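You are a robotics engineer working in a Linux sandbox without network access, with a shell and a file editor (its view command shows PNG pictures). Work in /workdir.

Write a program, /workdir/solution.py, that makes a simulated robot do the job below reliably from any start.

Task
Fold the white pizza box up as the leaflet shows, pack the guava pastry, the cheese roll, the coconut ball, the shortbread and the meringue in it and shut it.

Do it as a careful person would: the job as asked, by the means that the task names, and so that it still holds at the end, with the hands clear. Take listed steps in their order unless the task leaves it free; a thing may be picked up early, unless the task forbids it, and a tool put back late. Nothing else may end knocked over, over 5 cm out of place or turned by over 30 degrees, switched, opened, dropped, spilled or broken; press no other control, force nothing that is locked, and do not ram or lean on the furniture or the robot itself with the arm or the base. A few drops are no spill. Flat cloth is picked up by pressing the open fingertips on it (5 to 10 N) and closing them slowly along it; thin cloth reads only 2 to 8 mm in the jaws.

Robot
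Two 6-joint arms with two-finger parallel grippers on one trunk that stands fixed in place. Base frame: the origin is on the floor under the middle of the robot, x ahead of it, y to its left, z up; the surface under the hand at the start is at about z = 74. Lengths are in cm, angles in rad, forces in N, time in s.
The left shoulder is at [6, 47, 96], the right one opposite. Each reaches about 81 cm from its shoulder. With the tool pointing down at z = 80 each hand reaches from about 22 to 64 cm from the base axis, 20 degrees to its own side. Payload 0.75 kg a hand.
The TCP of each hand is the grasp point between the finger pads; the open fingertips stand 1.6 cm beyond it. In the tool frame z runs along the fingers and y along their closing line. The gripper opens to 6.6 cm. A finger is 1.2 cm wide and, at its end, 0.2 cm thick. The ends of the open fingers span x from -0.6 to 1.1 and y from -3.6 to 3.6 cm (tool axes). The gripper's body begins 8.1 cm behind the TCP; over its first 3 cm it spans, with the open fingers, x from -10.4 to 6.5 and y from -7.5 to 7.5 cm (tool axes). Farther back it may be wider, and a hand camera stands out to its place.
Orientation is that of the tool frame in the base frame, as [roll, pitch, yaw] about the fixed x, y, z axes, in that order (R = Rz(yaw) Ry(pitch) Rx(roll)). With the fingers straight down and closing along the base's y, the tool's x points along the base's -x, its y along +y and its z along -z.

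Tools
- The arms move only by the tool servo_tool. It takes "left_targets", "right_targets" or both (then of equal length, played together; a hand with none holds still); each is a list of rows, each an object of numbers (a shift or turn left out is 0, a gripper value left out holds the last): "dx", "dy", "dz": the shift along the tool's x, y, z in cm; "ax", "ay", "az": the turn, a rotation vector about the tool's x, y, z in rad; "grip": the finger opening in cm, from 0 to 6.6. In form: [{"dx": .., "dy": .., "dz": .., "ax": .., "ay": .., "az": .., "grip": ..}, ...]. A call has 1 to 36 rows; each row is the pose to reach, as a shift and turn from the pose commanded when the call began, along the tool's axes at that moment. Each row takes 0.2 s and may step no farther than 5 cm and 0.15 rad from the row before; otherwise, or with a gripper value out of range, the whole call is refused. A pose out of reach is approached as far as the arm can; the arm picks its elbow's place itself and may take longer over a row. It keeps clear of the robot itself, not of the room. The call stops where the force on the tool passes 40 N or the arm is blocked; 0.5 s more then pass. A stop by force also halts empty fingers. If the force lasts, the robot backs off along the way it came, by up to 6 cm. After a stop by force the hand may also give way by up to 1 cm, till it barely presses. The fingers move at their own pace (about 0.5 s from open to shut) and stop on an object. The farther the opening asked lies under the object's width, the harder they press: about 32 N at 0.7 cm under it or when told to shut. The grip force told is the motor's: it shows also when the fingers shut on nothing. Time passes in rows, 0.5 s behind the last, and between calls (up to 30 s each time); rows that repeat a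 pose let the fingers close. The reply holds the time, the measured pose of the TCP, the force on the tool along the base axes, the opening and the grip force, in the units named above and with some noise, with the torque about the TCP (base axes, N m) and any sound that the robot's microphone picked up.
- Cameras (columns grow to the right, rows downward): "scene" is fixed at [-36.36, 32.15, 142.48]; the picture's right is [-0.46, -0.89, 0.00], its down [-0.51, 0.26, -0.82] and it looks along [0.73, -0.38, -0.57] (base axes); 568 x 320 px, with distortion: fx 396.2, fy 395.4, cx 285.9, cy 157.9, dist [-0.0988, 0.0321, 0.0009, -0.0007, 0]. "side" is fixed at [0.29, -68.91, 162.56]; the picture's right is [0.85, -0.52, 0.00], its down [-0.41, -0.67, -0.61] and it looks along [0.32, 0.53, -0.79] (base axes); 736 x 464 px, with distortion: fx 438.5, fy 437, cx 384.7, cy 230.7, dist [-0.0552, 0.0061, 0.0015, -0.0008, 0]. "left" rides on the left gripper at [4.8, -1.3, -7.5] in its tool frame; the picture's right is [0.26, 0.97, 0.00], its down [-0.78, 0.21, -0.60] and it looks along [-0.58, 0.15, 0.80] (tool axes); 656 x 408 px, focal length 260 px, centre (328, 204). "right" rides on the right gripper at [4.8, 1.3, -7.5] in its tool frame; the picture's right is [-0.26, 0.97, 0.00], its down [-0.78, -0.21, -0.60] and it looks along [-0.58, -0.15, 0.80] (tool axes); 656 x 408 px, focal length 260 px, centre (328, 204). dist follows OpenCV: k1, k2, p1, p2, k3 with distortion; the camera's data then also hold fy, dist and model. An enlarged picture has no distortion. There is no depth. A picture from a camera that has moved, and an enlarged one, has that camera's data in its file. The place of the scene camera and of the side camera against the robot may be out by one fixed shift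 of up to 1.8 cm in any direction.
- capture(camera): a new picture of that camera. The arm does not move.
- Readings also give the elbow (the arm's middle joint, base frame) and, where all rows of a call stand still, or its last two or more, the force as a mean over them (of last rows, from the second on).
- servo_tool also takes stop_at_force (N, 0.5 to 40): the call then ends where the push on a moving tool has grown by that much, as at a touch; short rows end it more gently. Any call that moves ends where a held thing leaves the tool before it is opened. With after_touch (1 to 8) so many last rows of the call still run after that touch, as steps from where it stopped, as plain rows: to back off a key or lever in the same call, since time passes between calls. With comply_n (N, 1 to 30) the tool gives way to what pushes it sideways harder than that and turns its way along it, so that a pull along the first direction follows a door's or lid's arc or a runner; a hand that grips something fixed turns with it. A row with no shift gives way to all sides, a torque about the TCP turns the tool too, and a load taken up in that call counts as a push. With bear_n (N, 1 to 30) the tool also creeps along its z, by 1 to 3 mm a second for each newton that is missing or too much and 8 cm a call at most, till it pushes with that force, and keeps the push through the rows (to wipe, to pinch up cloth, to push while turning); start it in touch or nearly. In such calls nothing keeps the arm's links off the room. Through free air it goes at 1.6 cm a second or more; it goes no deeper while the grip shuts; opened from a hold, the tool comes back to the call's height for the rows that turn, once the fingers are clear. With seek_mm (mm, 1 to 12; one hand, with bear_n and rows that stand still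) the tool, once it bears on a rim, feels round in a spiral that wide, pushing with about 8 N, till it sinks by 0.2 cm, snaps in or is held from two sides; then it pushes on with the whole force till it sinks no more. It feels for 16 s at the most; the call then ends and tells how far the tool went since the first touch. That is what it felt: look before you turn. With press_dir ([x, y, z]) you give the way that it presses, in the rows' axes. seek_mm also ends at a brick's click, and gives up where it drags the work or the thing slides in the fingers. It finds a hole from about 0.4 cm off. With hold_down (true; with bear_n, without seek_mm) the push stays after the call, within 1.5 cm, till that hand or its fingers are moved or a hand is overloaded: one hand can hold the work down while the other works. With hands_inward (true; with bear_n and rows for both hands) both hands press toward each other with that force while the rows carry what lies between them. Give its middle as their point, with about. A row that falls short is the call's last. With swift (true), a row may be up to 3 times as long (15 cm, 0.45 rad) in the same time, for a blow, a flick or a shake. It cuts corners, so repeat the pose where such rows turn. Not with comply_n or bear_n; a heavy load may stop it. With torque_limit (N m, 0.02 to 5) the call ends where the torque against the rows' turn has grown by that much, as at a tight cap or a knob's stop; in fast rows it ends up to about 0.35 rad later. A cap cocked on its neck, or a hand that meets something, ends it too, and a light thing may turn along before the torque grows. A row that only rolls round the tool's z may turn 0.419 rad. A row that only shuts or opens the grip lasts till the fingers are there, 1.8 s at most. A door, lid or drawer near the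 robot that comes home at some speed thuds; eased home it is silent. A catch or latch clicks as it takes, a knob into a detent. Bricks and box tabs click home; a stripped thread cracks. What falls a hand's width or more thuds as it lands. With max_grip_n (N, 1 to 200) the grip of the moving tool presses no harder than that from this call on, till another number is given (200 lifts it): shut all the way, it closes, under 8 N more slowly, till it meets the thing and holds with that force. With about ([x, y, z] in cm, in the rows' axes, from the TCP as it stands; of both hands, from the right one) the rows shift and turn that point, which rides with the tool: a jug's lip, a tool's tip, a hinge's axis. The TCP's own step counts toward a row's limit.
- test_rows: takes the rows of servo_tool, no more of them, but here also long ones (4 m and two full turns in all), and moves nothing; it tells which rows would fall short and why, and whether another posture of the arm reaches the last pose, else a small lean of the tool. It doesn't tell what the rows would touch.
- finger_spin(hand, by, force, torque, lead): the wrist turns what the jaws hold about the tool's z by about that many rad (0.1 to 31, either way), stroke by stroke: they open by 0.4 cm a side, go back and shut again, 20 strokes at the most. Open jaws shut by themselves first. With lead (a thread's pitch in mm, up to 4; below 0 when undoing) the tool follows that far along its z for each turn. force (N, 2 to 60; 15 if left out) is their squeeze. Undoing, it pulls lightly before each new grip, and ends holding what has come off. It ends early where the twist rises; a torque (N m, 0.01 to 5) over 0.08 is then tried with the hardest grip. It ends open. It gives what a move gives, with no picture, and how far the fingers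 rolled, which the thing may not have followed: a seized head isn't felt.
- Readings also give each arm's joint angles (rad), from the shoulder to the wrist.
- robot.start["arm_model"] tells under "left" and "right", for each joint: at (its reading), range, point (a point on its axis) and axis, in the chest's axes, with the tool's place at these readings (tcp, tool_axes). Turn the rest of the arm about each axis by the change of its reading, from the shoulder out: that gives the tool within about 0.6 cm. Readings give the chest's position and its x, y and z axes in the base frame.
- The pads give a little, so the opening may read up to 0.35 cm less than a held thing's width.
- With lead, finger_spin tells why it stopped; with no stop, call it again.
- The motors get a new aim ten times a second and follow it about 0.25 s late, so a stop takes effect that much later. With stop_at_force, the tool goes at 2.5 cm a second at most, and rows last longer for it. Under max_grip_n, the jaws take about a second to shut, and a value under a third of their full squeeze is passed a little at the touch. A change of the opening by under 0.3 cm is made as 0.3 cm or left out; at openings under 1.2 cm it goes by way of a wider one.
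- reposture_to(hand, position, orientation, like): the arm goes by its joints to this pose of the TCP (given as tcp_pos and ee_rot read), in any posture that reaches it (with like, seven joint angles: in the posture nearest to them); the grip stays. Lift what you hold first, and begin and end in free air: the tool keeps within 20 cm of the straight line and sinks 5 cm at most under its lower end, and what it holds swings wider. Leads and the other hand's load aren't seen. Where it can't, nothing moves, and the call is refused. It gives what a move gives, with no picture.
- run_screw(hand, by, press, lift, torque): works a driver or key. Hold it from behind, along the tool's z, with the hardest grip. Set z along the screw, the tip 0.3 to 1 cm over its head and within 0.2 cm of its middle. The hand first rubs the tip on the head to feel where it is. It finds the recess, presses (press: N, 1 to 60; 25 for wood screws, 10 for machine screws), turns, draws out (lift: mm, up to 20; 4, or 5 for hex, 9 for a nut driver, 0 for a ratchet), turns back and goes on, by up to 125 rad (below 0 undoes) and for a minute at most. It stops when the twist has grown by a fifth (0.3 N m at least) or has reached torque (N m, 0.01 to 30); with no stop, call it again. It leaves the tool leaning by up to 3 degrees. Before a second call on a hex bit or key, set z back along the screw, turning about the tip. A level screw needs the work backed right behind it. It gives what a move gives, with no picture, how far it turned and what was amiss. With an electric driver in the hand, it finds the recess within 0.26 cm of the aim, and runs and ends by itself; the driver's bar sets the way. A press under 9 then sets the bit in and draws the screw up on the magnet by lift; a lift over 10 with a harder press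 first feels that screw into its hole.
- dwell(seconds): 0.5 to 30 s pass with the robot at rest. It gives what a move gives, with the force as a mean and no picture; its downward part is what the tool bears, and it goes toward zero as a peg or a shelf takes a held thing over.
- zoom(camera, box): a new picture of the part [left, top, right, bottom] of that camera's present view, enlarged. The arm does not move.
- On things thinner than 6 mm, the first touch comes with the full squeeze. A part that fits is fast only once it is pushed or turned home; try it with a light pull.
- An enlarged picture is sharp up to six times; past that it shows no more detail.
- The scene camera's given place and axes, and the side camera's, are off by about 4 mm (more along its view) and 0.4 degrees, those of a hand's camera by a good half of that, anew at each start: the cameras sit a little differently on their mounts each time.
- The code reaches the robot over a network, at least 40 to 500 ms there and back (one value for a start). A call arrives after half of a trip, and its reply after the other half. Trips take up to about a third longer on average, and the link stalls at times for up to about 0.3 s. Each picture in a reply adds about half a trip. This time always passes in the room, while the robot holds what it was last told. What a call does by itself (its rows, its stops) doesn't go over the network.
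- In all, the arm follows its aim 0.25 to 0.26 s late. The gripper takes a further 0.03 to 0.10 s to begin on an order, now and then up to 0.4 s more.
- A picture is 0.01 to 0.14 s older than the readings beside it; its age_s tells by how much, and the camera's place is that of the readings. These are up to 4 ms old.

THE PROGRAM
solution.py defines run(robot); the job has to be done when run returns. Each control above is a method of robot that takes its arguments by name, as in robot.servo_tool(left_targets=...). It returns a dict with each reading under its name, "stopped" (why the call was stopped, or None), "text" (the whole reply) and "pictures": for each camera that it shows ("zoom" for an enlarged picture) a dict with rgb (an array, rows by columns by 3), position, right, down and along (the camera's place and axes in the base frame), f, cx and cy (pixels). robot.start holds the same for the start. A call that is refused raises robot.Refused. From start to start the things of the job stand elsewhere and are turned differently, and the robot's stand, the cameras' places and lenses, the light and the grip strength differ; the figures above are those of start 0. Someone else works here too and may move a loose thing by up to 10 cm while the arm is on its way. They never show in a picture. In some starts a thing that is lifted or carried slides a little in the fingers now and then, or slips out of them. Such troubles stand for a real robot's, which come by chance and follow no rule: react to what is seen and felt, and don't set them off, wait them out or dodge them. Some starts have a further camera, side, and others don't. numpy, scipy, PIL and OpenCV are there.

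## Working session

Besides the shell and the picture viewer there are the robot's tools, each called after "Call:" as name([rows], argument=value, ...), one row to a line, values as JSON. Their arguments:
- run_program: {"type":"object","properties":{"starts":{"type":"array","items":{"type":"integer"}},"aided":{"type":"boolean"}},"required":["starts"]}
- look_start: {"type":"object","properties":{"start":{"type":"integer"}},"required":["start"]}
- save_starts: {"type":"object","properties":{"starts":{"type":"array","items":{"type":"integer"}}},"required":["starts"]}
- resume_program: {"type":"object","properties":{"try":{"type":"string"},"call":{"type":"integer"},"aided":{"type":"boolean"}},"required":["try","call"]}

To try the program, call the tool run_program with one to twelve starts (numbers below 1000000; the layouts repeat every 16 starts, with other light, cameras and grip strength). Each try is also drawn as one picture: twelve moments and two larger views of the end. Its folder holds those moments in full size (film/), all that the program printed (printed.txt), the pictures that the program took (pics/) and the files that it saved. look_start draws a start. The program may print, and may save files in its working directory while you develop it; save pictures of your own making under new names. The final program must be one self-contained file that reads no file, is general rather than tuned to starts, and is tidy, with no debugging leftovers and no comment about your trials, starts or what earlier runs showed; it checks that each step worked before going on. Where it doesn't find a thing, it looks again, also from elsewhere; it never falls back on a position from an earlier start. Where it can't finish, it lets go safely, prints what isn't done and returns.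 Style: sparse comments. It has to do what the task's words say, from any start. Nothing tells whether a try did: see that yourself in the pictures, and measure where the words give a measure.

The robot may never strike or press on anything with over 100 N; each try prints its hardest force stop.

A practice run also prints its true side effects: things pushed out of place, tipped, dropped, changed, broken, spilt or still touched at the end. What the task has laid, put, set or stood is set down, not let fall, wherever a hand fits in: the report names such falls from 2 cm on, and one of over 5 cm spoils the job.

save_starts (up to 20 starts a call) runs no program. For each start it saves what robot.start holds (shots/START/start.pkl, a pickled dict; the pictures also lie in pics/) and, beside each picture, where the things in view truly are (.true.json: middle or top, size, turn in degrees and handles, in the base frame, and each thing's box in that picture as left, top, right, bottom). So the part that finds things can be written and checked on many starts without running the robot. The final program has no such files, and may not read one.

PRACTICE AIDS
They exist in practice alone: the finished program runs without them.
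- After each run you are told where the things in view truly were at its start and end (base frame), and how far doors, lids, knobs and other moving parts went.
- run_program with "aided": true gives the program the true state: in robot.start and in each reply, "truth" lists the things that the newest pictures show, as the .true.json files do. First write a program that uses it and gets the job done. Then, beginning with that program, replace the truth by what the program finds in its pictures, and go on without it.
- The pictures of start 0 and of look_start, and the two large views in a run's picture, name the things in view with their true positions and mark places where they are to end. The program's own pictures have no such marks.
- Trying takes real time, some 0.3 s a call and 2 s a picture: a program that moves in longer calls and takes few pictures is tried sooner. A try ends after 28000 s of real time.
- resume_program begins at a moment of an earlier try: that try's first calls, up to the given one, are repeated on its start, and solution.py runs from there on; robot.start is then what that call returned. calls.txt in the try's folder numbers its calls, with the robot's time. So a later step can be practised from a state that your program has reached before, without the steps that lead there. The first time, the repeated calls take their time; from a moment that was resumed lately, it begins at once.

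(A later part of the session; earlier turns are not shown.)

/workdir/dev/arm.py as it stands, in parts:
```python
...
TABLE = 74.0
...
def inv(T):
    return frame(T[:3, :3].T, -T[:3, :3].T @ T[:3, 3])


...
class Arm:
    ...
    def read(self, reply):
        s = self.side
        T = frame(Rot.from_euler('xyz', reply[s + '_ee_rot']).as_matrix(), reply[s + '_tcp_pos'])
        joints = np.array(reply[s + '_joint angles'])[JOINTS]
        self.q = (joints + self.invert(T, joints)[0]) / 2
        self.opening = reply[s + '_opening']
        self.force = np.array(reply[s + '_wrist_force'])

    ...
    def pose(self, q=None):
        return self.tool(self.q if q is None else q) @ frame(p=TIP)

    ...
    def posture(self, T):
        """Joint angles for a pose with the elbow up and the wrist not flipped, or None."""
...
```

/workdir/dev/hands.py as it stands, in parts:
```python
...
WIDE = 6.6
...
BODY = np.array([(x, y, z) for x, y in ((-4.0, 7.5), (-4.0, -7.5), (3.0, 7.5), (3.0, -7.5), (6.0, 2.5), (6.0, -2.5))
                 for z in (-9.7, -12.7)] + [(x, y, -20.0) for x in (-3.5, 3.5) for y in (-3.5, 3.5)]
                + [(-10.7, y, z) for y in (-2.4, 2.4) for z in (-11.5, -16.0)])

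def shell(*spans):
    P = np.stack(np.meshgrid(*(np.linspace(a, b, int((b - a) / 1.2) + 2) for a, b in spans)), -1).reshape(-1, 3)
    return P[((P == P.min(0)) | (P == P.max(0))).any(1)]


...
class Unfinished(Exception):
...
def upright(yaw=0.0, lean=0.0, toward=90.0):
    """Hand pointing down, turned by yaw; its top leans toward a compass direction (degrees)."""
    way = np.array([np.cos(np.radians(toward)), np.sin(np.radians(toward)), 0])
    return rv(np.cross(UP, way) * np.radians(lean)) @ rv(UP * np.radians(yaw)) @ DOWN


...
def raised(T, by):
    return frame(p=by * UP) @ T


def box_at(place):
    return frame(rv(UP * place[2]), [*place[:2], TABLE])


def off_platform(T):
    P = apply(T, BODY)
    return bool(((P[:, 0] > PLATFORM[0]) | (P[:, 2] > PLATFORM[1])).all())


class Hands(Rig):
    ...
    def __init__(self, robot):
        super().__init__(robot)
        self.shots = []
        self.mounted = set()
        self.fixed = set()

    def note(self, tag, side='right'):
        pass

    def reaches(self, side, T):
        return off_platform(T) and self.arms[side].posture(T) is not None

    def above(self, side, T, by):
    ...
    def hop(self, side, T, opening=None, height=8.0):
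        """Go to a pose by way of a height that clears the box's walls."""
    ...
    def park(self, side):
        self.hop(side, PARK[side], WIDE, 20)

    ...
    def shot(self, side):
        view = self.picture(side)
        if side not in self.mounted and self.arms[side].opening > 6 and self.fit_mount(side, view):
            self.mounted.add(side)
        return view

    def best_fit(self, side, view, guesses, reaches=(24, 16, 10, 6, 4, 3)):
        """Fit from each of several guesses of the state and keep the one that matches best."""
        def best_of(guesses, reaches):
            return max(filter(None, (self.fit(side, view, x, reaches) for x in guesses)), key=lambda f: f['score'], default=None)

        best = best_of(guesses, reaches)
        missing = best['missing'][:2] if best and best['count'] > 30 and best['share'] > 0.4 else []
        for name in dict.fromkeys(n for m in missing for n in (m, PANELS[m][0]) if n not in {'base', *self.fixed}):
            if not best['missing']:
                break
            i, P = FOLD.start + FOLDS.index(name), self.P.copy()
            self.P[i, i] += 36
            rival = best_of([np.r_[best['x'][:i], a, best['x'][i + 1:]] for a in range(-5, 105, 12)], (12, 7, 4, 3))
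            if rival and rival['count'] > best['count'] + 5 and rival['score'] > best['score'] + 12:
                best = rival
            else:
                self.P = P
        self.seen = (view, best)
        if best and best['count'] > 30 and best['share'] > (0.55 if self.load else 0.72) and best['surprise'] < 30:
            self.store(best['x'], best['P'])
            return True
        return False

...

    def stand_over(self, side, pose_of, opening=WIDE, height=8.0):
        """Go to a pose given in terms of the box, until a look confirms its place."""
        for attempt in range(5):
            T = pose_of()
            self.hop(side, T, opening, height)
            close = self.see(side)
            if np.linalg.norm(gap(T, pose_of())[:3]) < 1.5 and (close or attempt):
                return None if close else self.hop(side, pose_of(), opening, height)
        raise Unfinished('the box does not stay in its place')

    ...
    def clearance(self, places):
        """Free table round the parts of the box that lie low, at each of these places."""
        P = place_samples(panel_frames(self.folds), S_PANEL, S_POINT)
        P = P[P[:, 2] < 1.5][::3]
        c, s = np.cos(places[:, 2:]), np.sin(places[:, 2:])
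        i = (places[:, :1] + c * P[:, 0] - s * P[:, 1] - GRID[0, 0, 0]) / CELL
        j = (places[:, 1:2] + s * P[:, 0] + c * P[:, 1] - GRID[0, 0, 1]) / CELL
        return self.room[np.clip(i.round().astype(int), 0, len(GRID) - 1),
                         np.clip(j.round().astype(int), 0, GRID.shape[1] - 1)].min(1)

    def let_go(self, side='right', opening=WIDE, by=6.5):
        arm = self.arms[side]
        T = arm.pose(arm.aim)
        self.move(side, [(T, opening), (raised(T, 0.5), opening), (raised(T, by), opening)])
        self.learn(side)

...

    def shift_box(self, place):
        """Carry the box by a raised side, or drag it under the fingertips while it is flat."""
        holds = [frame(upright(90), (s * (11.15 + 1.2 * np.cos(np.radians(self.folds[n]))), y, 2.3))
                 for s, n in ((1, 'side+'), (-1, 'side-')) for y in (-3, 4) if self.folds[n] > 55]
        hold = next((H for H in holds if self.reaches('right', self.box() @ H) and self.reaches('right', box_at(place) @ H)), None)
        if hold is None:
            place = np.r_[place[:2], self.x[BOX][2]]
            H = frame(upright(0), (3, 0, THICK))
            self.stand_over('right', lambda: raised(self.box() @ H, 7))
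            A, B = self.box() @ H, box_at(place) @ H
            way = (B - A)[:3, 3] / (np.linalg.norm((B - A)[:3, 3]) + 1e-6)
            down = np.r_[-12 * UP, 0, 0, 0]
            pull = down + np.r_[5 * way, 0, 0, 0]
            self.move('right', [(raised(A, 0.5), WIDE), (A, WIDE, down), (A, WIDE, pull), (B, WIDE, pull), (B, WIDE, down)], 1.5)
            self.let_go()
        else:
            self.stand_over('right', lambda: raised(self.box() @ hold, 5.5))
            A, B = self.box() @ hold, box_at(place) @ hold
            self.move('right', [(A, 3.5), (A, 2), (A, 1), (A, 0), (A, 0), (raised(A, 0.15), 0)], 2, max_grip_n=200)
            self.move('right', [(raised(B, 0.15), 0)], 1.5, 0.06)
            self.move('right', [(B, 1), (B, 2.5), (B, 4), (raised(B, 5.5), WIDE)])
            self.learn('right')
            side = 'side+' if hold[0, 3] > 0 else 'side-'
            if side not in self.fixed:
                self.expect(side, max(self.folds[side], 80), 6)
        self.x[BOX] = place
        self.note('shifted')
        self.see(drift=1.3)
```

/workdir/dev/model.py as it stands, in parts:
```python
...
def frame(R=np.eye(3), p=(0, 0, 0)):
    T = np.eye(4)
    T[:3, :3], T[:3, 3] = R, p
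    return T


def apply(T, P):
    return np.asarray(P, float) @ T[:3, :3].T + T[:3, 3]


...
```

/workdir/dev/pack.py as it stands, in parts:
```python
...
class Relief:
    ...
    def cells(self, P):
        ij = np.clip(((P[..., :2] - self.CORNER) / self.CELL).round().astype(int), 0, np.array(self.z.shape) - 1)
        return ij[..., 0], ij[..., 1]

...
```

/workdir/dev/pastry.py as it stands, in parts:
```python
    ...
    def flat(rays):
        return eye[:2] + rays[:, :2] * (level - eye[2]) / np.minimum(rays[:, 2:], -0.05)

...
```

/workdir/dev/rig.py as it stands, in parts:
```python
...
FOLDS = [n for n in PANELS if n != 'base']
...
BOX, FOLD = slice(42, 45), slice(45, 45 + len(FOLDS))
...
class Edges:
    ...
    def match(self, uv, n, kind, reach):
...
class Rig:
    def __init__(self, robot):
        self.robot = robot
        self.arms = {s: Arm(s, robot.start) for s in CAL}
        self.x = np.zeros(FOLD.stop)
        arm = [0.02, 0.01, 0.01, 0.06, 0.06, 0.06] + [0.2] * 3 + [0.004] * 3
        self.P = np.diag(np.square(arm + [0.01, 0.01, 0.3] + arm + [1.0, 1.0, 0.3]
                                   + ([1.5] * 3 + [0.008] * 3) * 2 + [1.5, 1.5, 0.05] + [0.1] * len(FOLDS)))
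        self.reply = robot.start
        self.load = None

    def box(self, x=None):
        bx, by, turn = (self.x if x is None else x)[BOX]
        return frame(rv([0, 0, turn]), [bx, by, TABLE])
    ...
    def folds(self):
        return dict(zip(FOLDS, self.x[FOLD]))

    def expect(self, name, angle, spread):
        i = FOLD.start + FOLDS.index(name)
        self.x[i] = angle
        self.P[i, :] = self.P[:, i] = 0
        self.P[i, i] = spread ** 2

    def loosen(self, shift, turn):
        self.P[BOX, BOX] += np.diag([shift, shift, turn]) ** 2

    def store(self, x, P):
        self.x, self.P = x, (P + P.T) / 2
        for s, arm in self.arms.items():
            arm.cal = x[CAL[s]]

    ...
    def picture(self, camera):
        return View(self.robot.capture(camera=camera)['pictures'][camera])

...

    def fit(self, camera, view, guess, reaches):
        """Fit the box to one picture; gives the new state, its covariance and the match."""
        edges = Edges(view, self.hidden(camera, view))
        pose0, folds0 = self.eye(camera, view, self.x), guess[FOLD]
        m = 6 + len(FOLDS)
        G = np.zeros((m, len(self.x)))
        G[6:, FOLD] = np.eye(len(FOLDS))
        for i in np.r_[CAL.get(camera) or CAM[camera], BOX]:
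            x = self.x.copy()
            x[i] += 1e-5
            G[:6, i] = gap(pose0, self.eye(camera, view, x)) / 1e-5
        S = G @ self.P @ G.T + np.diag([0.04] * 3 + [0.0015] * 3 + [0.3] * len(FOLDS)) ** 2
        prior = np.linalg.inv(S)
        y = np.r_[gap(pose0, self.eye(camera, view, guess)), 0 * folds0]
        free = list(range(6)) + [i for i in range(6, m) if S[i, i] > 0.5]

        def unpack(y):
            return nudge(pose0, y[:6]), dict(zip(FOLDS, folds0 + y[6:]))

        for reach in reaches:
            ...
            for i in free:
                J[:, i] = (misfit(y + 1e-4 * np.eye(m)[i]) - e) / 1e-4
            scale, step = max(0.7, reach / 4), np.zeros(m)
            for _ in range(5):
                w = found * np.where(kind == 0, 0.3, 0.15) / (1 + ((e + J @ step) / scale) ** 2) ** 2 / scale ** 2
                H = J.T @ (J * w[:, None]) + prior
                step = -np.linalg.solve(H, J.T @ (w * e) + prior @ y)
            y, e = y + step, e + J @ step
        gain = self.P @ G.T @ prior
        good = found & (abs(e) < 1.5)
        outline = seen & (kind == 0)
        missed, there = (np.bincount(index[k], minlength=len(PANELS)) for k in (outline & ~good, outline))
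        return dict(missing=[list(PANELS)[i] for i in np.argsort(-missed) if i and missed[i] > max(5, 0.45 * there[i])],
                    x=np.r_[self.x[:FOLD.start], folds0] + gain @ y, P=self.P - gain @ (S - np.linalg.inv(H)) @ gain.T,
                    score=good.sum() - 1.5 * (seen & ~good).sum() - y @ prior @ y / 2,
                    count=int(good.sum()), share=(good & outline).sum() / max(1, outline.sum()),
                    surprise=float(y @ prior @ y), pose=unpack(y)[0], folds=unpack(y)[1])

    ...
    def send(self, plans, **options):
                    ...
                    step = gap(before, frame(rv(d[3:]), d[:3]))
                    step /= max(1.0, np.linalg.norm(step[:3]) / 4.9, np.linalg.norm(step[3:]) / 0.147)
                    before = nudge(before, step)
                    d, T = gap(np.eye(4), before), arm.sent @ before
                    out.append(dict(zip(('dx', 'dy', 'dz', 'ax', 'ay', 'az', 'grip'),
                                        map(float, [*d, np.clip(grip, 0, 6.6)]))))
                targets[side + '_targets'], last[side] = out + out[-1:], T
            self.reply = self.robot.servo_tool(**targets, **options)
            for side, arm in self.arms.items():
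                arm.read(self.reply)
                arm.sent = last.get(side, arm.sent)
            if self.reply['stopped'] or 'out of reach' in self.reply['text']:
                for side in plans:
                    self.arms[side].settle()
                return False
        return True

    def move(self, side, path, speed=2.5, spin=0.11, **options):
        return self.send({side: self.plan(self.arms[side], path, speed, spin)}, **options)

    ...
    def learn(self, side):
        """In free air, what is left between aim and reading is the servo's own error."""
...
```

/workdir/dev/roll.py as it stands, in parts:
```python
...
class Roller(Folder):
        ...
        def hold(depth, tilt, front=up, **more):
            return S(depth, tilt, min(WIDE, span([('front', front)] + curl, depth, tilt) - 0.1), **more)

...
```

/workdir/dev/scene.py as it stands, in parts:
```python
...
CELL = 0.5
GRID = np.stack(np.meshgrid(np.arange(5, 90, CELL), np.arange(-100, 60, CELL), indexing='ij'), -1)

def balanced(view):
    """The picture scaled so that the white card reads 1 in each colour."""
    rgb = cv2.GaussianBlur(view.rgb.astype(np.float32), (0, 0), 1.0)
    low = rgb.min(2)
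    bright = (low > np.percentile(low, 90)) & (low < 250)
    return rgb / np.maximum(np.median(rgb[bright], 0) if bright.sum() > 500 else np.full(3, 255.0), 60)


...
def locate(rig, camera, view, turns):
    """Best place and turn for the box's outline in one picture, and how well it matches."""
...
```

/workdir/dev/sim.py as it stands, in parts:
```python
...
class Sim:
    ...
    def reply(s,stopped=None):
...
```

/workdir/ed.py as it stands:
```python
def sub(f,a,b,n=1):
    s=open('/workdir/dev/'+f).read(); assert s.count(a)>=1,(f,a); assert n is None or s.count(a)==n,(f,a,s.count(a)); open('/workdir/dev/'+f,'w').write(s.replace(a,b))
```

```bash
cd /workdir; cat dev/sim.py
```

```text
"""Local stand-in built from my own measurements; for designing motions only."""
import mujoco, pickle, copy
from arm import *
from util import truth as layout_truth
def fmt(v): return ' '.join(f'{x:.6g}' for x in np.ravel(v))
def quat(R): q=Rot.from_matrix(R).as_quat(); return fmt(np.r_[q[3],q[:3]])
FING=[(x,y,z) for z,xs,ys in((1.6,(-.21,.8),(0,.2)),(-3.4,(-1.96,1.79),(.47,2.4)),(-5,(-2.4,2.1),(.62,3.0)),(-8,(-2.4,2.0),(.9,3.0))) for x in xs for y in ys]
class Refused(Exception): pass
class Sim:
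    Refused=Refused
    def __init__(s,start=11,box=(39.5,-35,0),rest={},k=.8,mu=.62,mut=.45,muc=.45,kear=None,klid=None,extra='',soft=.5,peaks={},strength={'inner':1.1},lock=(),load=0):
        st=pickle.load(open(f'/workdir/shots/{start}/start.pkl','rb')); s.start=st
        s.arms={a:Arm(a,st) for a in('left','right')}
        meshes=''.join(f'<mesh name="{n}" vertex="{fmt([[x/100,y/100,z/100] for x,y in v[3] for z in(-.14,.14)])}"/>' for n,v in PANELS.items())
        meshes+=''.join(f'<mesh name="f{g}" vertex="{fmt(np.array(FING)*[1,g,1]/100)}"/>' for g in(1,-1))
        s.k={}
        PARTS={'base':[[(-11.15,-9.65),(11.15,-9.65),(11.15,8.75),(-11.15,8.75)]]+[[(a,c),(b,c),(b,d),(a,d)] for a,b,c,d in((-11.15,11.15,9.2,9.65),(-4.34,4.34,8.75,9.2),(7.96,11.15,8.75,9.2),(-11.15,-7.96,8.75,9.2))],
               'inner':[PANELS['inner'][3]]+[[(g*4.4,19.6),(g*7.9,19.6),(g*7.75,20.02),(g*4.55,20.02)] for g in(1,-1)]}
        for n,ps in PARTS.items(): meshes+=''.join(f'<mesh name="{n}{i}" vertex="{fmt([[x/100,y/100,z/100] for x,y in p for z in(-.14,.14)])}"/>' for i,p in enumerate(ps))
        def geoms(n): return ''.join(f'<geom name="{m if i else n}" type="mesh" mesh="{m}" density="1800" friction="{muc}" contype="1" conaffinity="3"/>' for i,m in enumerate([f'{n}{i}' for i in range(len(PARTS[n]))] if n in PARTS else [n]))
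        def panel(n):
            par,pt,way,poly=PANELS[n]; j='<freejoint name="box"/>'
            if par:
                a=np.array(poly); on=a[abs((a-pt)@way)<.12]; ln=np.ptp(on@[way[1],-way[0]])
                s.k[n]=kk=(kear if kear and 'ear' in n else klid if klid and n in('back','lid') else k*ln/18.8*strength.get(n,1))*0.573
                j=f'<joint name="{n}" pos="{fmt([pt[0]/100,pt[1]/100,0])}" axis="{way[1]} {-way[0]} 0" stiffness="{kk}" damping="{kk*.012}" armature="4e-4" range="-.7 2.7" frictionloss="{5 if n in lock else kk*.026}" solreffriction="0.003 1" solimpfriction=".999 .999 .001"/>'
            pos=f'pos="{box[0]/100} {box[1]/100} 0.7414" quat="{quat(rv([0,0,np.radians(box[2])]))}"' if not par else ''
            return f'<body name="{n}" {pos}>{j}{geoms(n)}'+(f'<geom type="sphere" size=".001" mass="{load*9.81}" contype="0" conaffinity="0"/>' if load and not par else '')+''.join(panel(c) for c in PANELS if PANELS[c][0]==n)+'</body>'
        def armxml(a):
            A=s.arms[a]; x=''
            for i in range(6):
                K=STIFFNESS[i]/100; J=[.3,.8,.6,.1,.3,.02][i]
                x+=f'<body gravcomp="1"><inertial pos="{fmt(A.point[i]/100)}" mass=".05" diaginertia="1e-4 1e-4 1e-4"/><joint name="{a}{i}" pos="{fmt(A.point[i]/100)}" axis="{fmt(A.axis[i])}" ref="{A.at[i]}" armature="{J}" damping="{2*np.sqrt(K*J)*1.2}" frictionloss="{K*A.band[i]*.8}" solreffriction="0.004 1" solimpfriction=".99 .99 .001"/>'
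            c=f'contype="2" conaffinity="7" priority="1" friction="{mu}"'
            x+=f'<body name="{a}hand" gravcomp="1" pos="{fmt(A.home[:3,3]/100)}" quat="{quat(A.home[:3,:3])}"><geom name="{a}palm" type="box" size=".035 .075 .015" pos="-0.005 0 -.096" mass=".3" {c}/><geom name="{a}cam" type="box" size=".014 .014 .014" pos=".051 {.013 if a=="right" else -.013} -.085" mass=".01" {c}/><geom name="{a}dcam" type="box" size=".033 .024 .024" pos="-.072 0 -.122" mass=".01" {c}/><geom name="{a}back" type="box" size=".035 .035 .06" pos="0 0 -.17" mass=".01" {c}/>'
            for g in(1,-1): x+=f'<body name="{a}f{g}" gravcomp="1"><joint name="{a}f{g}" type="slide" axis="0 {g} 0" armature=".5" damping="80" frictionloss=".5"/><geom name="{a}f{g}" type="mesh" mesh="f{g}" mass=".05" {c}/></body>'
            return x+'</body>'*7
        xml=f'''<mujoco><compiler angle="radian"/><option timestep="0.001" gravity="0 0 -1" integrator="implicitfast" cone="elliptic" impratio="10"><flag multiccd="enable"/></option>
<default><geom solref="0.004 1" solimp=".95 .99 .001"/></default><asset>{meshes}</asset><worldbody><geom name="table" type="plane" size="2 2 .1" pos="0 0 .74" priority="2" friction="{mut}" contype="4" conaffinity="3"/>
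<geom name="platform" type="box" size=".15 .7 .04" pos="0.01 0 .87" contype="4" conaffinity="3"/>{extra}{panel('base')}{armxml('left')}{armxml('right')}</worldbody>
<contact>{''.join(f'<exclude body1="{a}f1" body2="{a}f-1"/>' for a in s.arms)}</contact><equality>{''.join(f'<joint joint1="{a}f1" joint2="{a}f-1" solref="0.003 1" solimp=".99 .99 .001"/>' for a in s.arms)}</equality></mujoco>'''
        s.m=m=mujoco.MjModel.from_xml_string(xml); s.d=d=mujoco.MjData(m)
        s.names=[n for n in PANELS if n!='base']; s.qa=np.array([m.joint(n).qposadr[0] for n in s.names])
        s.ji=np.array([m.joint(n).id for n in s.names]); s.k0=m.jnt_stiffness[s.ji].copy(); s.soft=soft; s.hook=None
        s.peak=np.array([np.radians((peaks.get(n) or (rest[n]+7.5)/.57) if rest.get(n) else 16.5) for n in s.names])
        d.qpos[s.qa]=[np.radians(rest.get(n,0)) for n in s.names]
        s.J={a:(np.array([m.joint(f'{a}{i}').qposadr[0] for i in range(6)]),np.array([m.joint(f'{a}{i}').dofadr[0] for i in range(6)])) for a in s.arms}
        s.G={a:(np.array([m.joint(f'{a}f{g}').qposadr[0] for g in(1,-1)]),np.array([m.joint(f'{a}f{g}').dofadr[0] for g in(1,-1)])) for a in s.arms}
        s.cmd={}; s.grip={}; s.gcur={}; s.gmax={}; s.gf={}; s.tau={}; s.T={}
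        for a,A in s.arms.items():
            d.qpos[s.J[a][0]]=A.q; d.qpos[s.G[a][0]]=.033; s.cmd[a]=A.q.copy(); s.grip[a]=s.gcur[a]=6.6; s.gmax[a]=32; s.T[a]=A.chain(A.q)[0]
        s.n=0; s.frames=[]; s.touch={}; s.locked=False; s.step(100)
    def put(s,a,q):
        s.d.qpos[s.J[a][0]]=q; s.cmd[a]=q.copy(); s.T[a]=s.arms[a].chain(q)[0]
    def step(s,n,to={}):
        m,d=s.m,s.d; q0={a:s.cmd[a].copy() for a in to}
        for i in range(n//2):
            for a in s.arms:
                if a in to: s.cmd[a]=q0[a]+(to[a]-q0[a])*(2*i+2)/n
                s.tau[a]=d.qfrc_applied[s.J[a][1]]=STIFFNESS/100*(s.cmd[a]-d.qpos[s.J[a][0]])
                s.gcur[a]+=min(.026,max(-.026,s.grip[a]-s.gcur[a]))
                s.gf[a]=f=min(32,max(-s.gmax[a],46*(s.gcur[a]-200*d.qpos[s.G[a][0][0]]))); d.qfrc_applied[s.G[a][1]]=f
            if i%5==0:
                s.peak=np.maximum(s.peak,d.qpos[s.qa])
                m.qpos_spring[s.qa]=r=.53*(s.peak-np.radians(16.5)); m.jnt_stiffness[s.ji]=s.k0*np.radians(16.5)/(s.peak-r)
            mujoco.mj_step(m,d,2)
            if s.hook and i%50==49: s.hook(s)
        for c in s.contacts():
            if any(k in c[0]+c[1] for k in('palm','cam','tback','platform')) or('left' in c[0]+c[1] and 'right' in c[0]+c[1]): s.touch[c[:2]]=max(s.touch.get(c[:2],0),c[2])
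        s.frames.append((d.time,d.qpos.copy()))
    def contacts(s,least=.3):
        out={}; f=np.zeros(6)
        for i in range(s.d.ncon):
            c=s.d.contact[i]; mujoco.mj_contactForce(s.m,s.d,i,f); k=(s.m.geom(c.geom1).name,s.m.geom(c.geom2).name); out[k]=out.get(k,0)+f[0]
        return [(*k,round(v,1)) for k,v in out.items() if v>least]
    def forces(s,geom):
        B=s.boxframe(); f=np.zeros(6); out={}
        for i in range(s.d.ncon):
            c=s.d.contact[i]; n=(s.m.geom(c.geom1).name,s.m.geom(c.geom2).name)
            if geom in n:
                mujoco.mj_contactForce(s.m,s.d,i,f); w=B[:3,:3].T@(c.frame.reshape(3,3).T@f[:3])*(1 if n[0]==geom else -1); o=n[1] if n[0]==geom else n[0]
                if f[0]>.05: e=out.setdefault(o,[np.zeros(3),np.zeros(3),0,np.zeros(3)]); e[0]+=w; e[1]+=apply(inv(B),c.pos*100)*f[0]; e[2]+=f[0]; e[3]+=B[:3,:3].T@c.frame[:3]*(1 if n[0]==geom else -1)*f[0]
        return {o:(e[0],e[1]/e[2],e[3]/e[2]) for o,e in out.items()}
    def folds(s): return dict(zip(s.names,np.degrees(s.d.qpos[s.qa])))
    def boxframe(s):
        b=s.d.body('base'); return frame(b.xmat.reshape(3,3).copy(),b.xpos*100)@frame(p=[0,0,-.14])
    def wrench(s,a):
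        J=s.arms[a].chain(s.d.qpos[s.J[a][0]])[1]*np.array([.01]*3+[1]*3)[:,None]; return -np.linalg.solve(J.T,s.tau[a])
    def reply(s,stopped=None):
        r={'stopped':stopped,'text':stopped or '','clock':s.d.time,'pictures':{}}
        for a,A in s.arms.items():
            q=s.d.qpos[s.J[a][0]]; T=A.chain(q)[0]; w=s.wrench(a)
            r.update({a+'_tcp_pos':T[:3,3],a+'_ee_rot':Rot.from_matrix(T[:3,:3]).as_euler('xyz'),a+'_joint angles':np.insert(q,2,0),a+'_wrist_force':w[:3],a+'_ft_torque':w[3:],a+'_opening':round(200*s.d.qpos[s.G[a][0][0]],2),a+'_grip_force':round(max(0,-s.gf[a]),1)})
        B=s.boxframe(); r['truth']=[{'name':'white pizza box','centre':np.round(B[:3,3]+[0,0,.14],1).tolist(),'yaw':np.degrees(np.arctan2(B[1,0],B[0,0]))+180,'tilt':round(np.degrees(np.arccos(min(1,B[2,2]))))}]
        from dbg import NAMES
        f=s.folds(); r['truth']+=[{'name':'white pizza box '+k,'now':float(f[v])} for k,v in NAMES.items()]
        return r
    def dwell(s,seconds): s.step(int(seconds*1000)); return s.reply()
    def servo_tool(s,left_targets=None,right_targets=None,max_grip_n=None,**kw):
        s.n+=1; rows={a:r for a,r in(('left',left_targets),('right',right_targets)) if r}; T0={a:s.T[a] for a in rows}
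        for a in rows:
            if max_grip_n: s.gmax[a]=min(32,max_grip_n)
            P=[frame()]+[frame(rv([r['ax'],r['ay'],r['az']]),[r['dx'],r['dy'],r['dz']]) for r in rows[a]]
            for p,q in zip(P,P[1:]):
                e=gap(p,q)
                if np.linalg.norm(e[:3])>5 or np.linalg.norm(e[3:])>.15 or len(P)>37: raise Refused(str(e))
        for k in range(len(next(iter(rows.values())))):
            to={}
            for a in rows:
                r=rows[a][k]; s.T[a]=T0[a]@frame(rv([r['ax'],r['ay'],r['az']]),[r['dx'],r['dy'],r['dz']]); to[a]=s.arms[a].invert(s.T[a],s.cmd[a])[0]; s.grip[a]=r['grip']
            s.step(200,to)
            for a in rows:
                J=s.arms[a].chain(s.d.qpos[s.J[a][0]])[1]*np.array([.01]*3+[1]*3)[:,None]
                if np.linalg.norm(np.linalg.solve(J.T,s.tau[a]-(s.m.dof_damping*s.d.qvel)[s.J[a][1]])[:3])>45:
                    for b in rows: s.put(b,s.d.qpos[s.J[b][0]].copy())
                    s.step(400); return s.reply('force limit')
        s.step(400); return s.reply()
    def film(s,times,views=((0,0),),name='/workdir/v.png',centre=(0,8,5),scale=11,size=260,cols=6):
        d=mujoco.MjData(s.m); tiles=[]; ts=np.array([f[0] for f in s.frames]); B0=None
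        for t in times:
            d.qpos[:]=s.frames[abs(ts-t).argmin()][1]; mujoco.mj_kinematics(s.m,d); b=d.body('base')
            if B0 is None: B0=frame(rv([0,0,np.arctan2(b.xmat[3],b.xmat[0])]),[*(b.xpos[:2]*100),74])
            for az,el in views:
                im=np.full((size,size,3),255,np.uint8); R=rv([0,0,np.radians(az)])@rv([0,np.radians(el),0]); ex,ey=R[:,1]*-1,-R[:,2]
                px=lambda P:(np.c_[(P-centre)@ex,(P-centre)@ey]*scale*8+size*4).astype(np.int32)
                if el==0: cv2.line(im,(0,int(size/2+centre[2]*scale)),(size,int(size/2+centre[2]*scale)),(0,160,160))
                def body(n,P,col):
                    b=d.body(n); cv2.polylines(im,[cv2.convexHull(px(apply(inv(B0)@frame(b.xmat.reshape(3,3),b.xpos*100),P)))],True,col,1,cv2.LINE_AA,3)
                for n,v in PANELS.items(): body(n,[[x,y,z] for x,y in v[3] for z in(-.14,.14)],(200,120,0) if 'ear' in n else (170,170,170) if 'side' in n else (0,150,0) if 'wing' in n else (0,0,0))
                for a,col in(('right',(220,0,0)),('left',(0,0,220))):
                    for g in(1,-1): body(f'{a}f{g}',np.array(FING)*[1,g,1],col)
                    body(a+'hand',[[x,y,z] for x in(-4,3) for y in(-7.5,7.5) for z in(-11.1,-8.1)],col); body(a+'hand',[[x,y,z] for x in(-10.4,-4) for y in(-2.4,2.4) for z in(-14.6,-9.8)],col)
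                cv2.putText(im,f'{t:.1f}',(3,12),0,.4,(0,0,0)); im[-1]=im[:,-1]=0; tiles.append(im)
        while len(tiles)%cols: tiles.append(tiles[0]*0+255)
        cv2.imwrite(name,np.vstack([np.hstack(tiles[i:i+cols]) for i in range(0,len(tiles),cols)])[...,::-1])
def local(cls,**kw):
    import dbg
    dbg.LOG=__import__('sys').stdout; dbg.save=lambda g:None
    s=Sim(**kw); s.start=dict(s.start,**s.reply()); g=cls(s)
    from rig import BOX,FOLD,FOLDS
    def look(*a,**k):
        B=s.boxframe(); g.x[BOX]=[B[0,3],B[1,3],np.arctan2(B[1,0],B[0,0])]; f=s.folds(); g.x[FOLD]=[f[n] for n in FOLDS]; g.seen=(None,None); return True
    g.look=g.see=look; look(); g.room=np.full((170,320),50.); g.table_edge=15.; g.robot=s; return s,g
```

```bash
cd /workdir; grep -n "inner=" runs/037_start5/log.txt | sed -E 's/ (side|bear|wing)[+-]=[0-9!-]*//g' | cut -c1-210 | head -60
```

```text
49:   ok r #61 n98 s0.86 u1 at(29.8 -30.2 8.1) off(0.6 -0.7 -0.9) top=-10!-0 inner=14!-0 fear+=-8!-26
50:   ok r #63 n140 s1.00 u1 at(29.7 -30.2 8.2) off(0.5 -0.7 -0.8) top=-11!-0 inner=14!-0 fear+=-8!-26
52:   ok r #67 n146 s0.99 u0 at(41.4 -29.1 -0.4) off(0.5 -0.9 -1.4) top=-12!-0 inner=13!-0 fear+=-8!-26
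53:   ok r #69 n145 s0.96 u0 at(41.4 -29.0 -0.2) off(0.5 -0.8 -1.2) top=-11!-0 inner=13!-0 fear+=-8
60:   ok r #78 n144 s0.95 u0 at(41.3 -29.1 -0.5) off(0.6 -0.9 -0.5) top=-11!-0 inner=14!-0 fear+=-8
66:   ok r #85 n117 s0.95 u2 at(41.8 -29.0 -0.4) off(0.4 -0.9 -1.4) top=-11!-0 inner=13!-0 fear+=-8
69:   ok r #89 n146 s0.87 u0 at(42.3 -28.8 0.2) off(0.6 -0.9 -0.8) top=-11!-0 inner=13!-0 fear+=-8
72:   ok r #93 n135 s0.92 u1 at(43.1 -28.7 -0.4) off(0.5 -0.8 -0.4) top=-11!-0 inner=13!-0 fear+=-8 fear-=-5
73:   ok r #95 n57 s0.73 u0 at(43.2 -28.8 -0.5) off(0.6 -0.9 -0.5) top=-11!-0 inner=13!-0 fear+=-6!-26 fear-=-5
75:   ok r #98 n161 s0.94 u5 at(43.7 -29.4 2.5) off(0.5 -0.9 -1.5) top=-11!-0 inner=12!-0 fear+=65 fear-=-5
76:   ok r #100 n99 s0.99 u0 at(43.7 -29.3 2.5) off(0.5 -0.8 -1.5) top=-10 inner=12 fear-=-5
78:   ok r #103 n101 s1.00 u2 at(44.0 -29.2 1.7) off(0.5 -0.9 -1.3) top=-10 inner=12 fear-=-5
79:   ok r #105 n140 s0.97 u3 at(44.0 -29.1 1.7) off(0.5 -0.8 -1.3) top=-10 inner=12 fear-=-5
81:   ok r #108 n271 s0.90 u2 at(43.6 -28.6 1.9) off(0.4 -0.9 -1.1) top=-10 inner=12 fear-=-5
82:   ok r #110 n122 s0.84 u0 at(43.7 -28.7 1.6) off(0.5 -1.0 -1.4) top=-9!-0 inner=10!-0 fear+=65 fear-=-5
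84:   ok r #113 n328 s0.82 u1 at(43.5 -28.7 1.7) off(0.5 -0.9 -1.3) top=-8!-0 inner=10!-0 fear-=63!66
85:   ok r #115 n136 s1.00 u0 at(43.5 -28.7 1.6) off(0.5 -0.9 -1.4) top=-7!-0 inner=9!-0 fear-=63!66
88:tilt      #119 t311 r (-0.1 19.4 1.6) (-0.1 13.7 0.2) e(-0.1 -0.0 -0.1) F(2 8 17) w5.83/12 box(43.0 -27.8 3.0 0.1 0.0) inner=10 top=10 fear+=64 fear-=66
92:   ok r #124 n138 s1.00 u4 at(43.5 -28.8 1.2) off(0.6 -1.0 -0.8) top=0 inner=2!-1
95:tilt      #128 t334 r (-0.2 19.2 1.5) (-0.1 14.2 0.3) e(-0.1 0.0 -0.1) F(4 9 14) w5.21/8 box(42.9 -28.0 3.0 0.1 0.0) inner=8 top=11 fear+=64 fear-=66
96:tilt      #129 t336 r (-0.3 18.5 2.7) (-0.2 14.2 0.3) e(-0.2 0.1 -0.1) F(3 8 15) w4.92/4 box(42.9 -28.3 3.0 0.0 0.0) inner=18 top=17 fear+=64 fear-=66
97:tilt      #130 t338 r (-0.3 17.4 3.9) (-0.1 14.2 0.3) e(-0.2 0.1 0.0) F(0 3 26) w4.79/4 box(42.9 -28.3 3.0 0.0 0.0) inner=38 top=17 fear+=64 fear-=66
98:up        #131 t343 r (-0.0 20.7 7.2) (-0.0 14.4 7.3) e(-0.0 0.0 -0.0) F(1 1 -3) w6.38/0 box(42.9 -28.3 3.0 0.1 0.0) inner=14 top=3 fear+=64 fear-=66
99:   ok r #133 n135 s0.99 u1 at(43.5 -29.3 1.8) off(0.6 -1.0 -1.2) top=16!3 inner=1!14
100:press     #134 t348 r (-0.2 19.5 0.1) (-0.2 13.1 0.2) e(-0.2 -0.3 -0.1) F(0 6 30) w6.37/0 box(42.9 -28.3 3.0 0.0 0.0) inner=14 top=3 fear-=66 fear+=64
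101:close     #135 t350 r (-0.2 19.4 0.1) (-0.1 13.2 0.2) e(-0.1 -0.1 -0.1) F(1 8 31) w6.21/4 box(42.9 -28.3 3.0 0.0 0.0) inner=14 top=3 fear-=66 fear+=64
102:tilt      #136 t352 r (-0.3 18.3 2.5) (-0.2 13.4 0.3) e(-0.2 0.1 -0.1) F(4 9 14) w5.42/6 box(43.0 -28.4 3.0 0.1 0.0) inner=37 top=15 fear-=66 fear+=64
103:tilt      #137 t356 r (-0.3 16.7 3.7) (-0.2 13.6 0.3) e(-0.2 0.3 -0.1) F(4 8 23) w4.62/5 box(43.0 -28.5 3.0 0.1 0.0) inner=69 top=12 fear-=66 fear+=64
104:up        #138 t360 r (-0.1 19.9 7.3) (-0.1 13.4 7.3) e(-0.1 -0.0 -0.0) F(1 -1 -5) w6.42/0 box(42.7 -28.7 2.0 0.1 0.0) inner=32 top=5 fear+=64 fear-=66
105:   ok r #140 n129 s0.88 u1 at(43.3 -29.7 0.9) off(0.6 -1.0 -1.1) top=33!5 inner=2!32
106:sweep 1.9 133 #141 t370 r (-0.0 13.2 1.2) (-0.0 12.4 0.3) e(-0.0 -0.1 -0.2) F(1 2 20) w1.25/0 box(42.7 -28.7 2.0 0.1 0.0) inner=145 top=10 fear+=76 fear-=78
107:up        #142 t375 r (0.0 19.3 7.3) (0.0 12.7 7.3) e(0.0 0.1 0.0) F(1 -0 -4) w6.59/0 box(42.7 -28.9 2.0 0.1 0.0) inner=78 top=6 fear+=65 fear-=66
108:   ok r #144 n163 s0.91 u1 at(43.3 -29.9 0.8) off(0.6 -1.0 -1.2) top=74!6 inner=3!78 fear-=63
109:   ok r #146 n165 s0.99 u2 at(43.2 -29.9 1.0) off(0.5 -1.0 -1.0) top=75!6 inner=4!78 fear-=63
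110:press     #147 t384 r (-0.3 15.5 0.1) (-0.3 8.9 0.2) e(-0.3 -0.1 -0.1) F(-2 3 29) w6.57/0 box(42.6 -31.0 2.0 0.1 0.0) top=4 inner=60 fear-=66 fear+=65
111:close     #148 t386 r (-0.2 13.9 0.0) (-0.2 8.9 0.2) e(-0.2 -0.7 -0.1) F(-2 3 36) w4.94/2 box(42.6 -31.0 2.0 0.1 0.0) top=5 inner=69 fear+=65 fear-=66
112:up        #149 t388 r (-0.2 15.5 10.0) (-0.1 8.9 10.0) e(-0.1 -0.0 -0.3) F(-1 -0 -3) w6.59/0 box(42.7 -31.2 2.0 0.1 0.0) inner=71 top=5 fear+=65 fear-=66
113:   NO r #151 n86 s0.35 u0 at(43.1 -29.6 1.3) off(0.4 1.6 -0.7) front=2 top=75!5 inner=4!71 fear+=67 fear-=63
114:   ok r #151 n161 s0.91 u3 at(43.1 -32.2 0.9) off(0.4 -1.0 -1.1) front=2 top=67!5 inner=5!71 fear+=65 fear-=63
117:tilt      #154 t401 r (-0.2 13.5 1.7) (-0.2 10.2 0.3) e(-0.2 -0.9 -0.6) F(3 3 10) w3.59/0 box(42.7 -34.6 3.0 0.0 0.0) top=3 inner=25 fear+=64 fear-=66
118:up        #155 t404 r (-0.0 16.4 7.4) (-0.0 9.8 7.4) e(-0.0 -0.2 0.1) F(-1 -1 -3) w6.59/0 box(42.7 -35.1 2.0 0.1 0.0) inner=25 top=3 fear+=64 fear-=66
119:   NO r #157 n97 s0.48 u1 at(43.0 -33.2 1.2) off(0.3 1.9 -0.8) front=12!-0 top=71!3 inner=6!25 fear+=100!64 fear-=63
120:   NO r #157 n156 s0.56 u6 at(43.0 -35.3 1.0) off(0.3 -0.2 -1.0) front=2 top=50!3 inner=3!25 fear+=72!64 fear-=63
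121:   NO r #157 n51 s0.02 u0 at(53.4 -29.6 -21.9) off(10.7 5.5 -23.9) front=2 top=66!3 inner=4!25 fear+=65 fear-=63
122:   ok r #159 n539 s0.84 u1 at(43.1 -36.2 1.3) off(0.4 -1.1 -0.7) front=4!-0 top=73!3 inner=30!25 fear+=64 fear-=63
123:   ok r #161 n161 s0.97 u1 at(43.0 -36.1 1.4) off(0.3 -1.0 -0.6) front=3!-0 top=74!3 inner=31!25
124:press     #162 t430 r (0.1 15.1 0.2) (0.1 8.5 0.3) e(0.1 -0.0 0.1) F(-3 -1 26) w6.59/0 box(42.7 -35.0 2.0 0.1 0.0) inner=22 fear+=64 fear-=66
125:close     #163 t431 r (0.1 14.8 0.2) (0.1 9.3 0.2) e(0.1 0.5 -0.0) F(-2 4 26) w5.55/6 box(42.7 -35.1 2.0 0.0 0.0) inner=25 fear+=64 fear-=66
126:tilt      #164 t434 r (0.0 12.0 1.4) (0.0 9.4 0.3) e(0.0 -1.0 -0.6) F(3 2 11) w2.75/0 box(42.7 -35.0 2.0 0.0 0.0) top=3 inner=25 fear+=64 fear-=66
127:up        #165 t437 r (-0.1 15.7 9.9) (-0.1 9.1 9.9) e(-0.1 -0.2 -0.4) F(-1 -1 -3) w6.59/0 box(42.6 -35.5 2.0 0.1 0.0) inner=25 top=3 fear+=64 fear-=66
128:   ok r #167 n173 s0.87 u0 at(43.0 -36.5 0.6) off(0.4 -1.0 -1.4) front=11!-0 top=76!3 inner=31!25 fear+=65 fear-=63
129:press     #168 t444 r (0.1 14.9 0.2) (0.1 8.3 0.3) e(0.1 0.0 0.0) F(-3 1 28) w6.59/0 box(42.6 -35.5 2.0 0.1 0.0) inner=25 fear+=64 fear-=66
130:close     #169 t445 r (0.1 14.8 0.2) (0.1 9.0 0.2) e(0.1 0.6 -0.0) F(1 7 26) w5.81/4 box(42.6 -35.5 2.0 0.0 0.0) inner=25 fear+=64 fear-=66
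131:tilt      #170 t448 r (-0.1 12.1 1.5) (-0.1 9.2 0.3) e(-0.1 -0.9 -0.5) F(3 2 10) w3.14/0 box(42.6 -35.4 2.0 0.0 0.0) top=3 inner=25 fear+=64 fear-=66
132:up        #171 t451 r (0.0 15.5 10.3) (-0.0 8.9 10.3) e(-0.0 -0.1 0.0) F(0 -1 -3) w6.59/0 box(42.6 -35.8 2.0 0.1 0.0) inner=25 top=3 fear+=64 fear-=66
133:   ok r #173 n158 s0.89 u0 at(42.9 -36.8 1.1) off(0.3 -1.0 -0.9) front=10!-0 top=77!3 inner=31!25 fear+=64 fear-=63
134:press     #174 t458 r (0.0 14.8 0.2) (0.0 8.2 0.3) e(0.0 -0.1 0.0) F(-6 -0 26) w6.57/0 box(42.6 -35.8 2.0 0.1 0.0) inner=25 fear+=64 fear-=66
135:close     #175 t459 r (0.0 14.8 0.2) (0.0 8.9 0.2) e(0.0 0.5 -0.0) F(-1 4 26) w5.93/8 box(42.6 -35.8 2.0 0.0 0.0) inner=25 fear+=64 fear-=66
136:tilt      #176 t462 r (-0.1 12.3 1.7) (-0.1 9.0 0.3) e(-0.1 -0.8 -0.5) F(6 3 10) w3.53/0 box(42.5 -35.7 2.0 0.0 0.0) top=3 inner=25 fear+=64 fear-=66
137:up        #177 t465 r (0.0 15.5 10.1) (-0.0 8.9 10.1) e(0.0 0.0 -0.2) F(0 -1 -3) w6.59/0 box(42.5 -36.1 2.0 0.1 0.0) inner=25 top=3 fear+=64 fear-=66
```

```bash
cd /workdir; cat ed.py; cat exp/relook.py; cat > /tmp/p1.py <<'EOF'
import sys; sys.path.insert(0,'/workdir')
from ed import sub
# ---- rig: per-guess priors, clicks
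sub('rig.py','''    def fit(self, camera, view, guess, reaches):
        """Fit the box to one picture; gives the new state, its covariance and the match."""''','''    def fit(self, camera, view, guess, P, reaches):
        """Fit the box to one picture; gives the new state, its covariance and the match."""''')
sub('rig.py',"S = G @ self.P @ G.T + np.diag","S = G @ P @ G.T + np.diag")
sub('rig.py',"gain = self.P @ G.T @ prior","gain = P @ G.T @ prior")
sub('rig.py',"P=self.P - gain @ (S - np.linalg.inv(H)) @ gain.T,","P=P - gain @ (S - np.linalg.inv(H)) @ gain.T, before=P,")
sub('rig.py','''        self.load = None

    def box''','''        self.load = None
        self.clicks = 0

    def box''')
sub('rig.py','''            for side, arm in self.arms.items():
                arm.read(self.reply)
''','''            self.clicks += self.reply['text'].count('click')
            for side, arm in self.arms.items():
                arm.read(self.reply)
''')
# ---- hands
s=open('/workdir/dev/hands.py').read()
a=s.index('    def best_fit(');b=s.index('    def stand_over(')
s=s[:a]+'''    def rivals(self, guesses=({},), places=None):
        """States to fit from: each set of changed folds at each place of the box."""
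        out = []
        for guess in guesses:
            for place in [self.x[BOX]] if places is None else places:
                x, P = self.x.copy(), self.P.copy()
                x[BOX] = place
                for name, angle in guess.items():
                    i = FOLD.start + FOLDS.index(name)
                    P[i, :] = P[:, i] = 0
                    x[i], P[i, i] = angle, 36
                out.append((x, P))
        return out

    def contest(self, side, view, states, reaches):
        return max(filter(None, (self.fit(side, view, *s, reaches) for s in states)), key=lambda f: f['score'], default=None)

    def best_fit(self, side, view, states, reaches=(24, 16, 10, 6, 4, 3), least=30):
        """Keep the best fit if it is good; a panel that isn't found is tried at other folds."""
        best = self.contest(side, view, states, reaches)
        missing = best['missing'][:2] if best and best['count'] > 30 and best['share'] > 0.4 else []
        for name in dict.fromkeys(n for m in missing for n in (m, PANELS[m][0]) if n not in {'base', *self.fixed}):
            if not best['missing']:
                break
            i, P = FOLD.start + FOLDS.index(name), best['before'].copy()
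            P[i, i] += 36
            angles = range(-29 if 'ear' in name else -5, 105, 12)
            rival = self.contest(side, view, [(np.r_[best['x'][:i], a, best['x'][i + 1:]], P) for a in angles], (12, 7, 4, 3))
            if rival and rival['count'] > best['count'] + 5 and rival['score'] > best['score'] + 12:
                best = rival
        self.seen = (view, best)
        if best and best['count'] > least and best['share'] > (0.55 if self.load else 0.72) and best['surprise'] < 30:
            self.store(best['x'], best['P'])
            return True
        return False

    def fix(self, folds):
        for name, angle in folds.items():
            self.expect(name, angle, 0.5)
        self.fixed |= set(folds)

    def search(self, side, view, guesses=({},), turn=45, moved=True):
        """Find the box anywhere in a picture."""
        x, P = self.x.copy(), self.P.copy()
        self.store(*self.rivals(guesses[len(guesses) // 2:])[0])
        place, _ = locate(self, side, view, np.radians(np.arange(-turn, turn + 1, 3)))
        self.store(x.copy(), P.copy())
        steps = [(0, 0, 0), (2, 0, 0.08), (-2, 0, -0.08), (0, 3, -0.08), (0, -3, 0.08), (2, -3, -0.12), (-2, 3, 0.12)]
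        if moved:
            self.x[BOX] = place
            self.P[BOX, :] = self.P[:, BOX] = 0
            self.loosen(3, 0.1)
        rough = self.contest(side, view, self.rivals([guesses[len(guesses) // 2]], place + steps), (40, 24, 16, 10, 6, 4, 3))
        if rough and self.best_fit(side, view, self.rivals(guesses, [rough['x'][BOX]]), least=80):
            return True
        self.store(x, P)
        return False

    def overview(self, guesses=({},)):
        """Look for the box from high up, from several places if need be."""
        if self.arms['left'].pose()[1, 3] < 12 and self.arms['left'].opening > 6:
            self.park('left')
        for x, y, yaw in ((30, -28, 0), (36, -18, 0), (32, -42, 0), (38, -30, 90), (26, -15, 0)):
            self.hop('right', frame(upright(yaw), (x, y, TABLE + 29)), WIDE, 29)
            if self.search('right', self.shot('right'), guesses):
                return
        raise Unfinished('the box is not to be seen')

    def glance(self, side='right', guesses=({},), drift=1.0):
        """Update the box's place from the hand's camera; guesses are rival sets of changed folds."""
        view = self.shot(side)
        self.loosen(drift, 0.03 * drift)
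        self.P[FOLD, FOLD] += np.diag([2.0 * (abs(a) > 2 and n not in self.fixed) for n, a in self.folds.items()])
        places = [np.r_[apply(self.box(), step)[:2], self.x[BOX][2]] for step in ((2, 0, 0), (-2, 0, 0), (0, 2, 0), (0, -2, 0))]
        return (self.best_fit(side, view, self.rivals(guesses)) or self.best_fit(side, view, self.rivals(guesses, places))
                or self.search(side, view, guesses, 21))

    def see(self, side='right', guesses=({},), drift=1.0):
        if self.glance(side, guesses, drift):
            return True
        self.overview(guesses)
        return False

'''+s[b:]
a=s.index('    def shift_box(')
s=s[:a]+'''    def handle(self, names, place):
        """A raised side, and a pose on it, by which the box can be taken to a place."""
        holds = [(n, frame(upright(90), (11.15 if n == 'side+' else -11.15, y, 2.3))) for n in names for y in (-3, 4) if self.folds[n] > 55]
        return next(((n, H) for n, H in holds if all(self.reaches('right', raised(B @ H, k)) for B in (self.box(), box_at(place)) for k in (0, 5.5))), None)

    def carry_box(self, name, hold, place):
        """Pinch a side, which also sets it upright, and take the box to a place."""
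        above = frame(p=(np.sign(hold[0, 3]) * 3 * np.cos(np.radians(self.folds[name])), 0, 5.5)) @ hold
        self.stand_over('right', lambda: self.box() @ above)
        A, B = self.box() @ hold, self.box() @ hold if place is None else box_at(place) @ hold
        self.move('right', [(raised(self.box() @ above, -4), WIDE), (A, 4), (A, 2), (A, 1), (A, 0), (A, 0), (raised(A, 0.15), 0)], 2, max_grip_n=200)
        self.move('right', [(raised(B, 0.15), 0)], 1.5, 0.06)
        self.move('right', [(B, 1), (B, 2.5), (B, 4), (raised(B, 5.5), WIDE)])
        self.learn('right')
        self.x[BOX] = self.x[BOX] if place is None else place
        self.note('carried box')
        self.see('right', [{} if name in self.fixed else {name: max(self.folds[name], 81)}], 1.3)

    def shift_box(self, place):
        """Carry the box by a raised side, or drag it under the fingertips while it is flat."""
        handle = self.handle(('side+', 'side-'), place)
        if handle:
            return self.carry_box(*handle, place)
        place = np.r_[place[:2], self.x[BOX][2]]
        H = frame(upright(0), (3, 0, THICK))
        self.stand_over('right', lambda: raised(self.box() @ H, 7))
        A, B = self.box() @ H, box_at(place) @ H
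        way = (B - A)[:3, 3] / (np.linalg.norm((B - A)[:3, 3]) + 1e-6)
        down = np.r_[-12 * UP, 0, 0, 0]
        pull = down + np.r_[5 * way, 0, 0, 0]
        self.move('right', [(raised(A, 0.5), WIDE), (A, WIDE, down), (A, WIDE, pull), (B, WIDE, pull), (B, WIDE, down)], 1.5)
        self.let_go()
        self.x[BOX] = place
        self.note('dragged')
        self.see(drift=1.3)
'''
open('/workdir/dev/hands.py','w').write(s)
sub('hands.py','''        self.fixed = set()
''','''        self.fixed = {n for n in FOLDS if 'ear' not in n}
        self.tall = np.zeros(GRID.shape[:2])
''')
sub('hands.py','''        return off_platform(T) and self.arms[side].posture(T) is not None
''','''        P = apply(T, FLANKS)
        tall = self.tall[cells(P)]
        return off_platform(T) and ((tall == 0) | (P[:, 2] - TABLE > tall)).all() and self.arms[side].posture(T) is not None
''')
sub('hands.py','''

def shell(''','''FLANKS = np.vstack([BODY] + [(x, s * y, z) for x in (-2, 2) for s in (1, -1) for y, z in ((5.0, -3.5), (6.3, -6.6))])


def shell(''')
sub('hands.py','''        i = (places[:, :1] + c * P[:, 0] - s * P[:, 1] - GRID[0, 0, 0]) / CELL
        j = (places[:, 1:2] + s * P[:, 0] + c * P[:, 1] - GRID[0, 0, 1]) / CELL
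        return self.room[np.clip(i.round().astype(int), 0, len(GRID) - 1),
                         np.clip(j.round().astype(int), 0, GRID.shape[1] - 1)].min(1)
''','''        return self.room[cells(places[:, None, :2] + np.dstack([c * P[:, 0] - s * P[:, 1], s * P[:, 0] + c * P[:, 1]]))].min(1)
''')
sub('scene.py','''def balanced(view):''','''def cells(P):
    ij = np.clip(((P[..., :2] - GRID[0, 0]) / CELL).round().astype(int), 0, np.array(GRID.shape[:2]) - 1)
    return ij[..., 0], ij[..., 1]


def balanced(view):''')
EOF
python3 /tmp/p1.py; grep -n "variants\|\.search(\|best_fit(\|overview(" dev/*.py | grep -v "^dev/hands"
```

```text
def sub(f,a,b,n=1):
    s=open('/workdir/dev/'+f).read(); assert s.count(a)>=1,(f,a); assert n is None or s.count(a)==n,(f,a,s.count(a)); open('/workdir/dev/'+f,'w').write(s.replace(a,b))
import sys; sys.path[:0]=['/workdir/dev']
import dbg,util,time,pickle
from tracing import *
from roll import *
dbg.LOG=sys.stdout
class R:
    def __init__(s,st): s.start=st; s.n=0
def load(run,n,cls=Roller):
    L=pickle.load(open(f'/workdir/runs/{run}/look_{n}.pkl','rb')); import glob
    cks=sorted(glob.glob(f'/workdir/runs/{run}/ck_*.pkl'))
    g=cls.__new__(cls); g.__dict__.update(pickle.load(open(cks[0],'rb'))[1]); g.robot=R(None); g.robot.n=n; g.store(L['x'],L['P']); a=g.arms[L['side']]; a.q=L['q']; a.opening=L['w']; g.reply={'truth':L['truth']}
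    K=L['K']; v=View(dict(rgb=cv2.imdecode(L['rgb'],1),f=K[0,0],cx=K[0,2]+.5,cy=K[1,2]+.5,right=[1,0,0],down=[0,1,0],along=[0,0,1],position=[0,0,0]))
    return g,v,L
if __name__=='__main__':
    import os; os.chdir('/tmp')
    for n in sys.argv[2:]:
        g,v,L=load(sys.argv[1],int(n),traced(Roller)); t=time.time()
        g.best_fit(L['side'],v,L['guesses']); print(round(time.time()-t,1),g.seen[1]['missing'])
    cv2.imwrite('/workdir/v.png',draw(v,g.seen[1]['pose'],g.seen[1]['folds'],2)[...,::-1])
dev/pack.py:246:        self.overview()
dev/roll.py:20:                good += self.best_fit('left', view, [self.x]) if good else self.search('left', view, 12, False)
dev/tracing.py:13:        def best_fit(s,side,view,guesses,*a):
dev/tracing.py:14:            x0=s.x.copy(); P0=s.P.copy(); ok=super().best_fit(side,view,guesses,*a); f=s.seen[1]; tr=s.reply.get('truth',[]); b=tbox(tr); tf=tfolds(tr)
```

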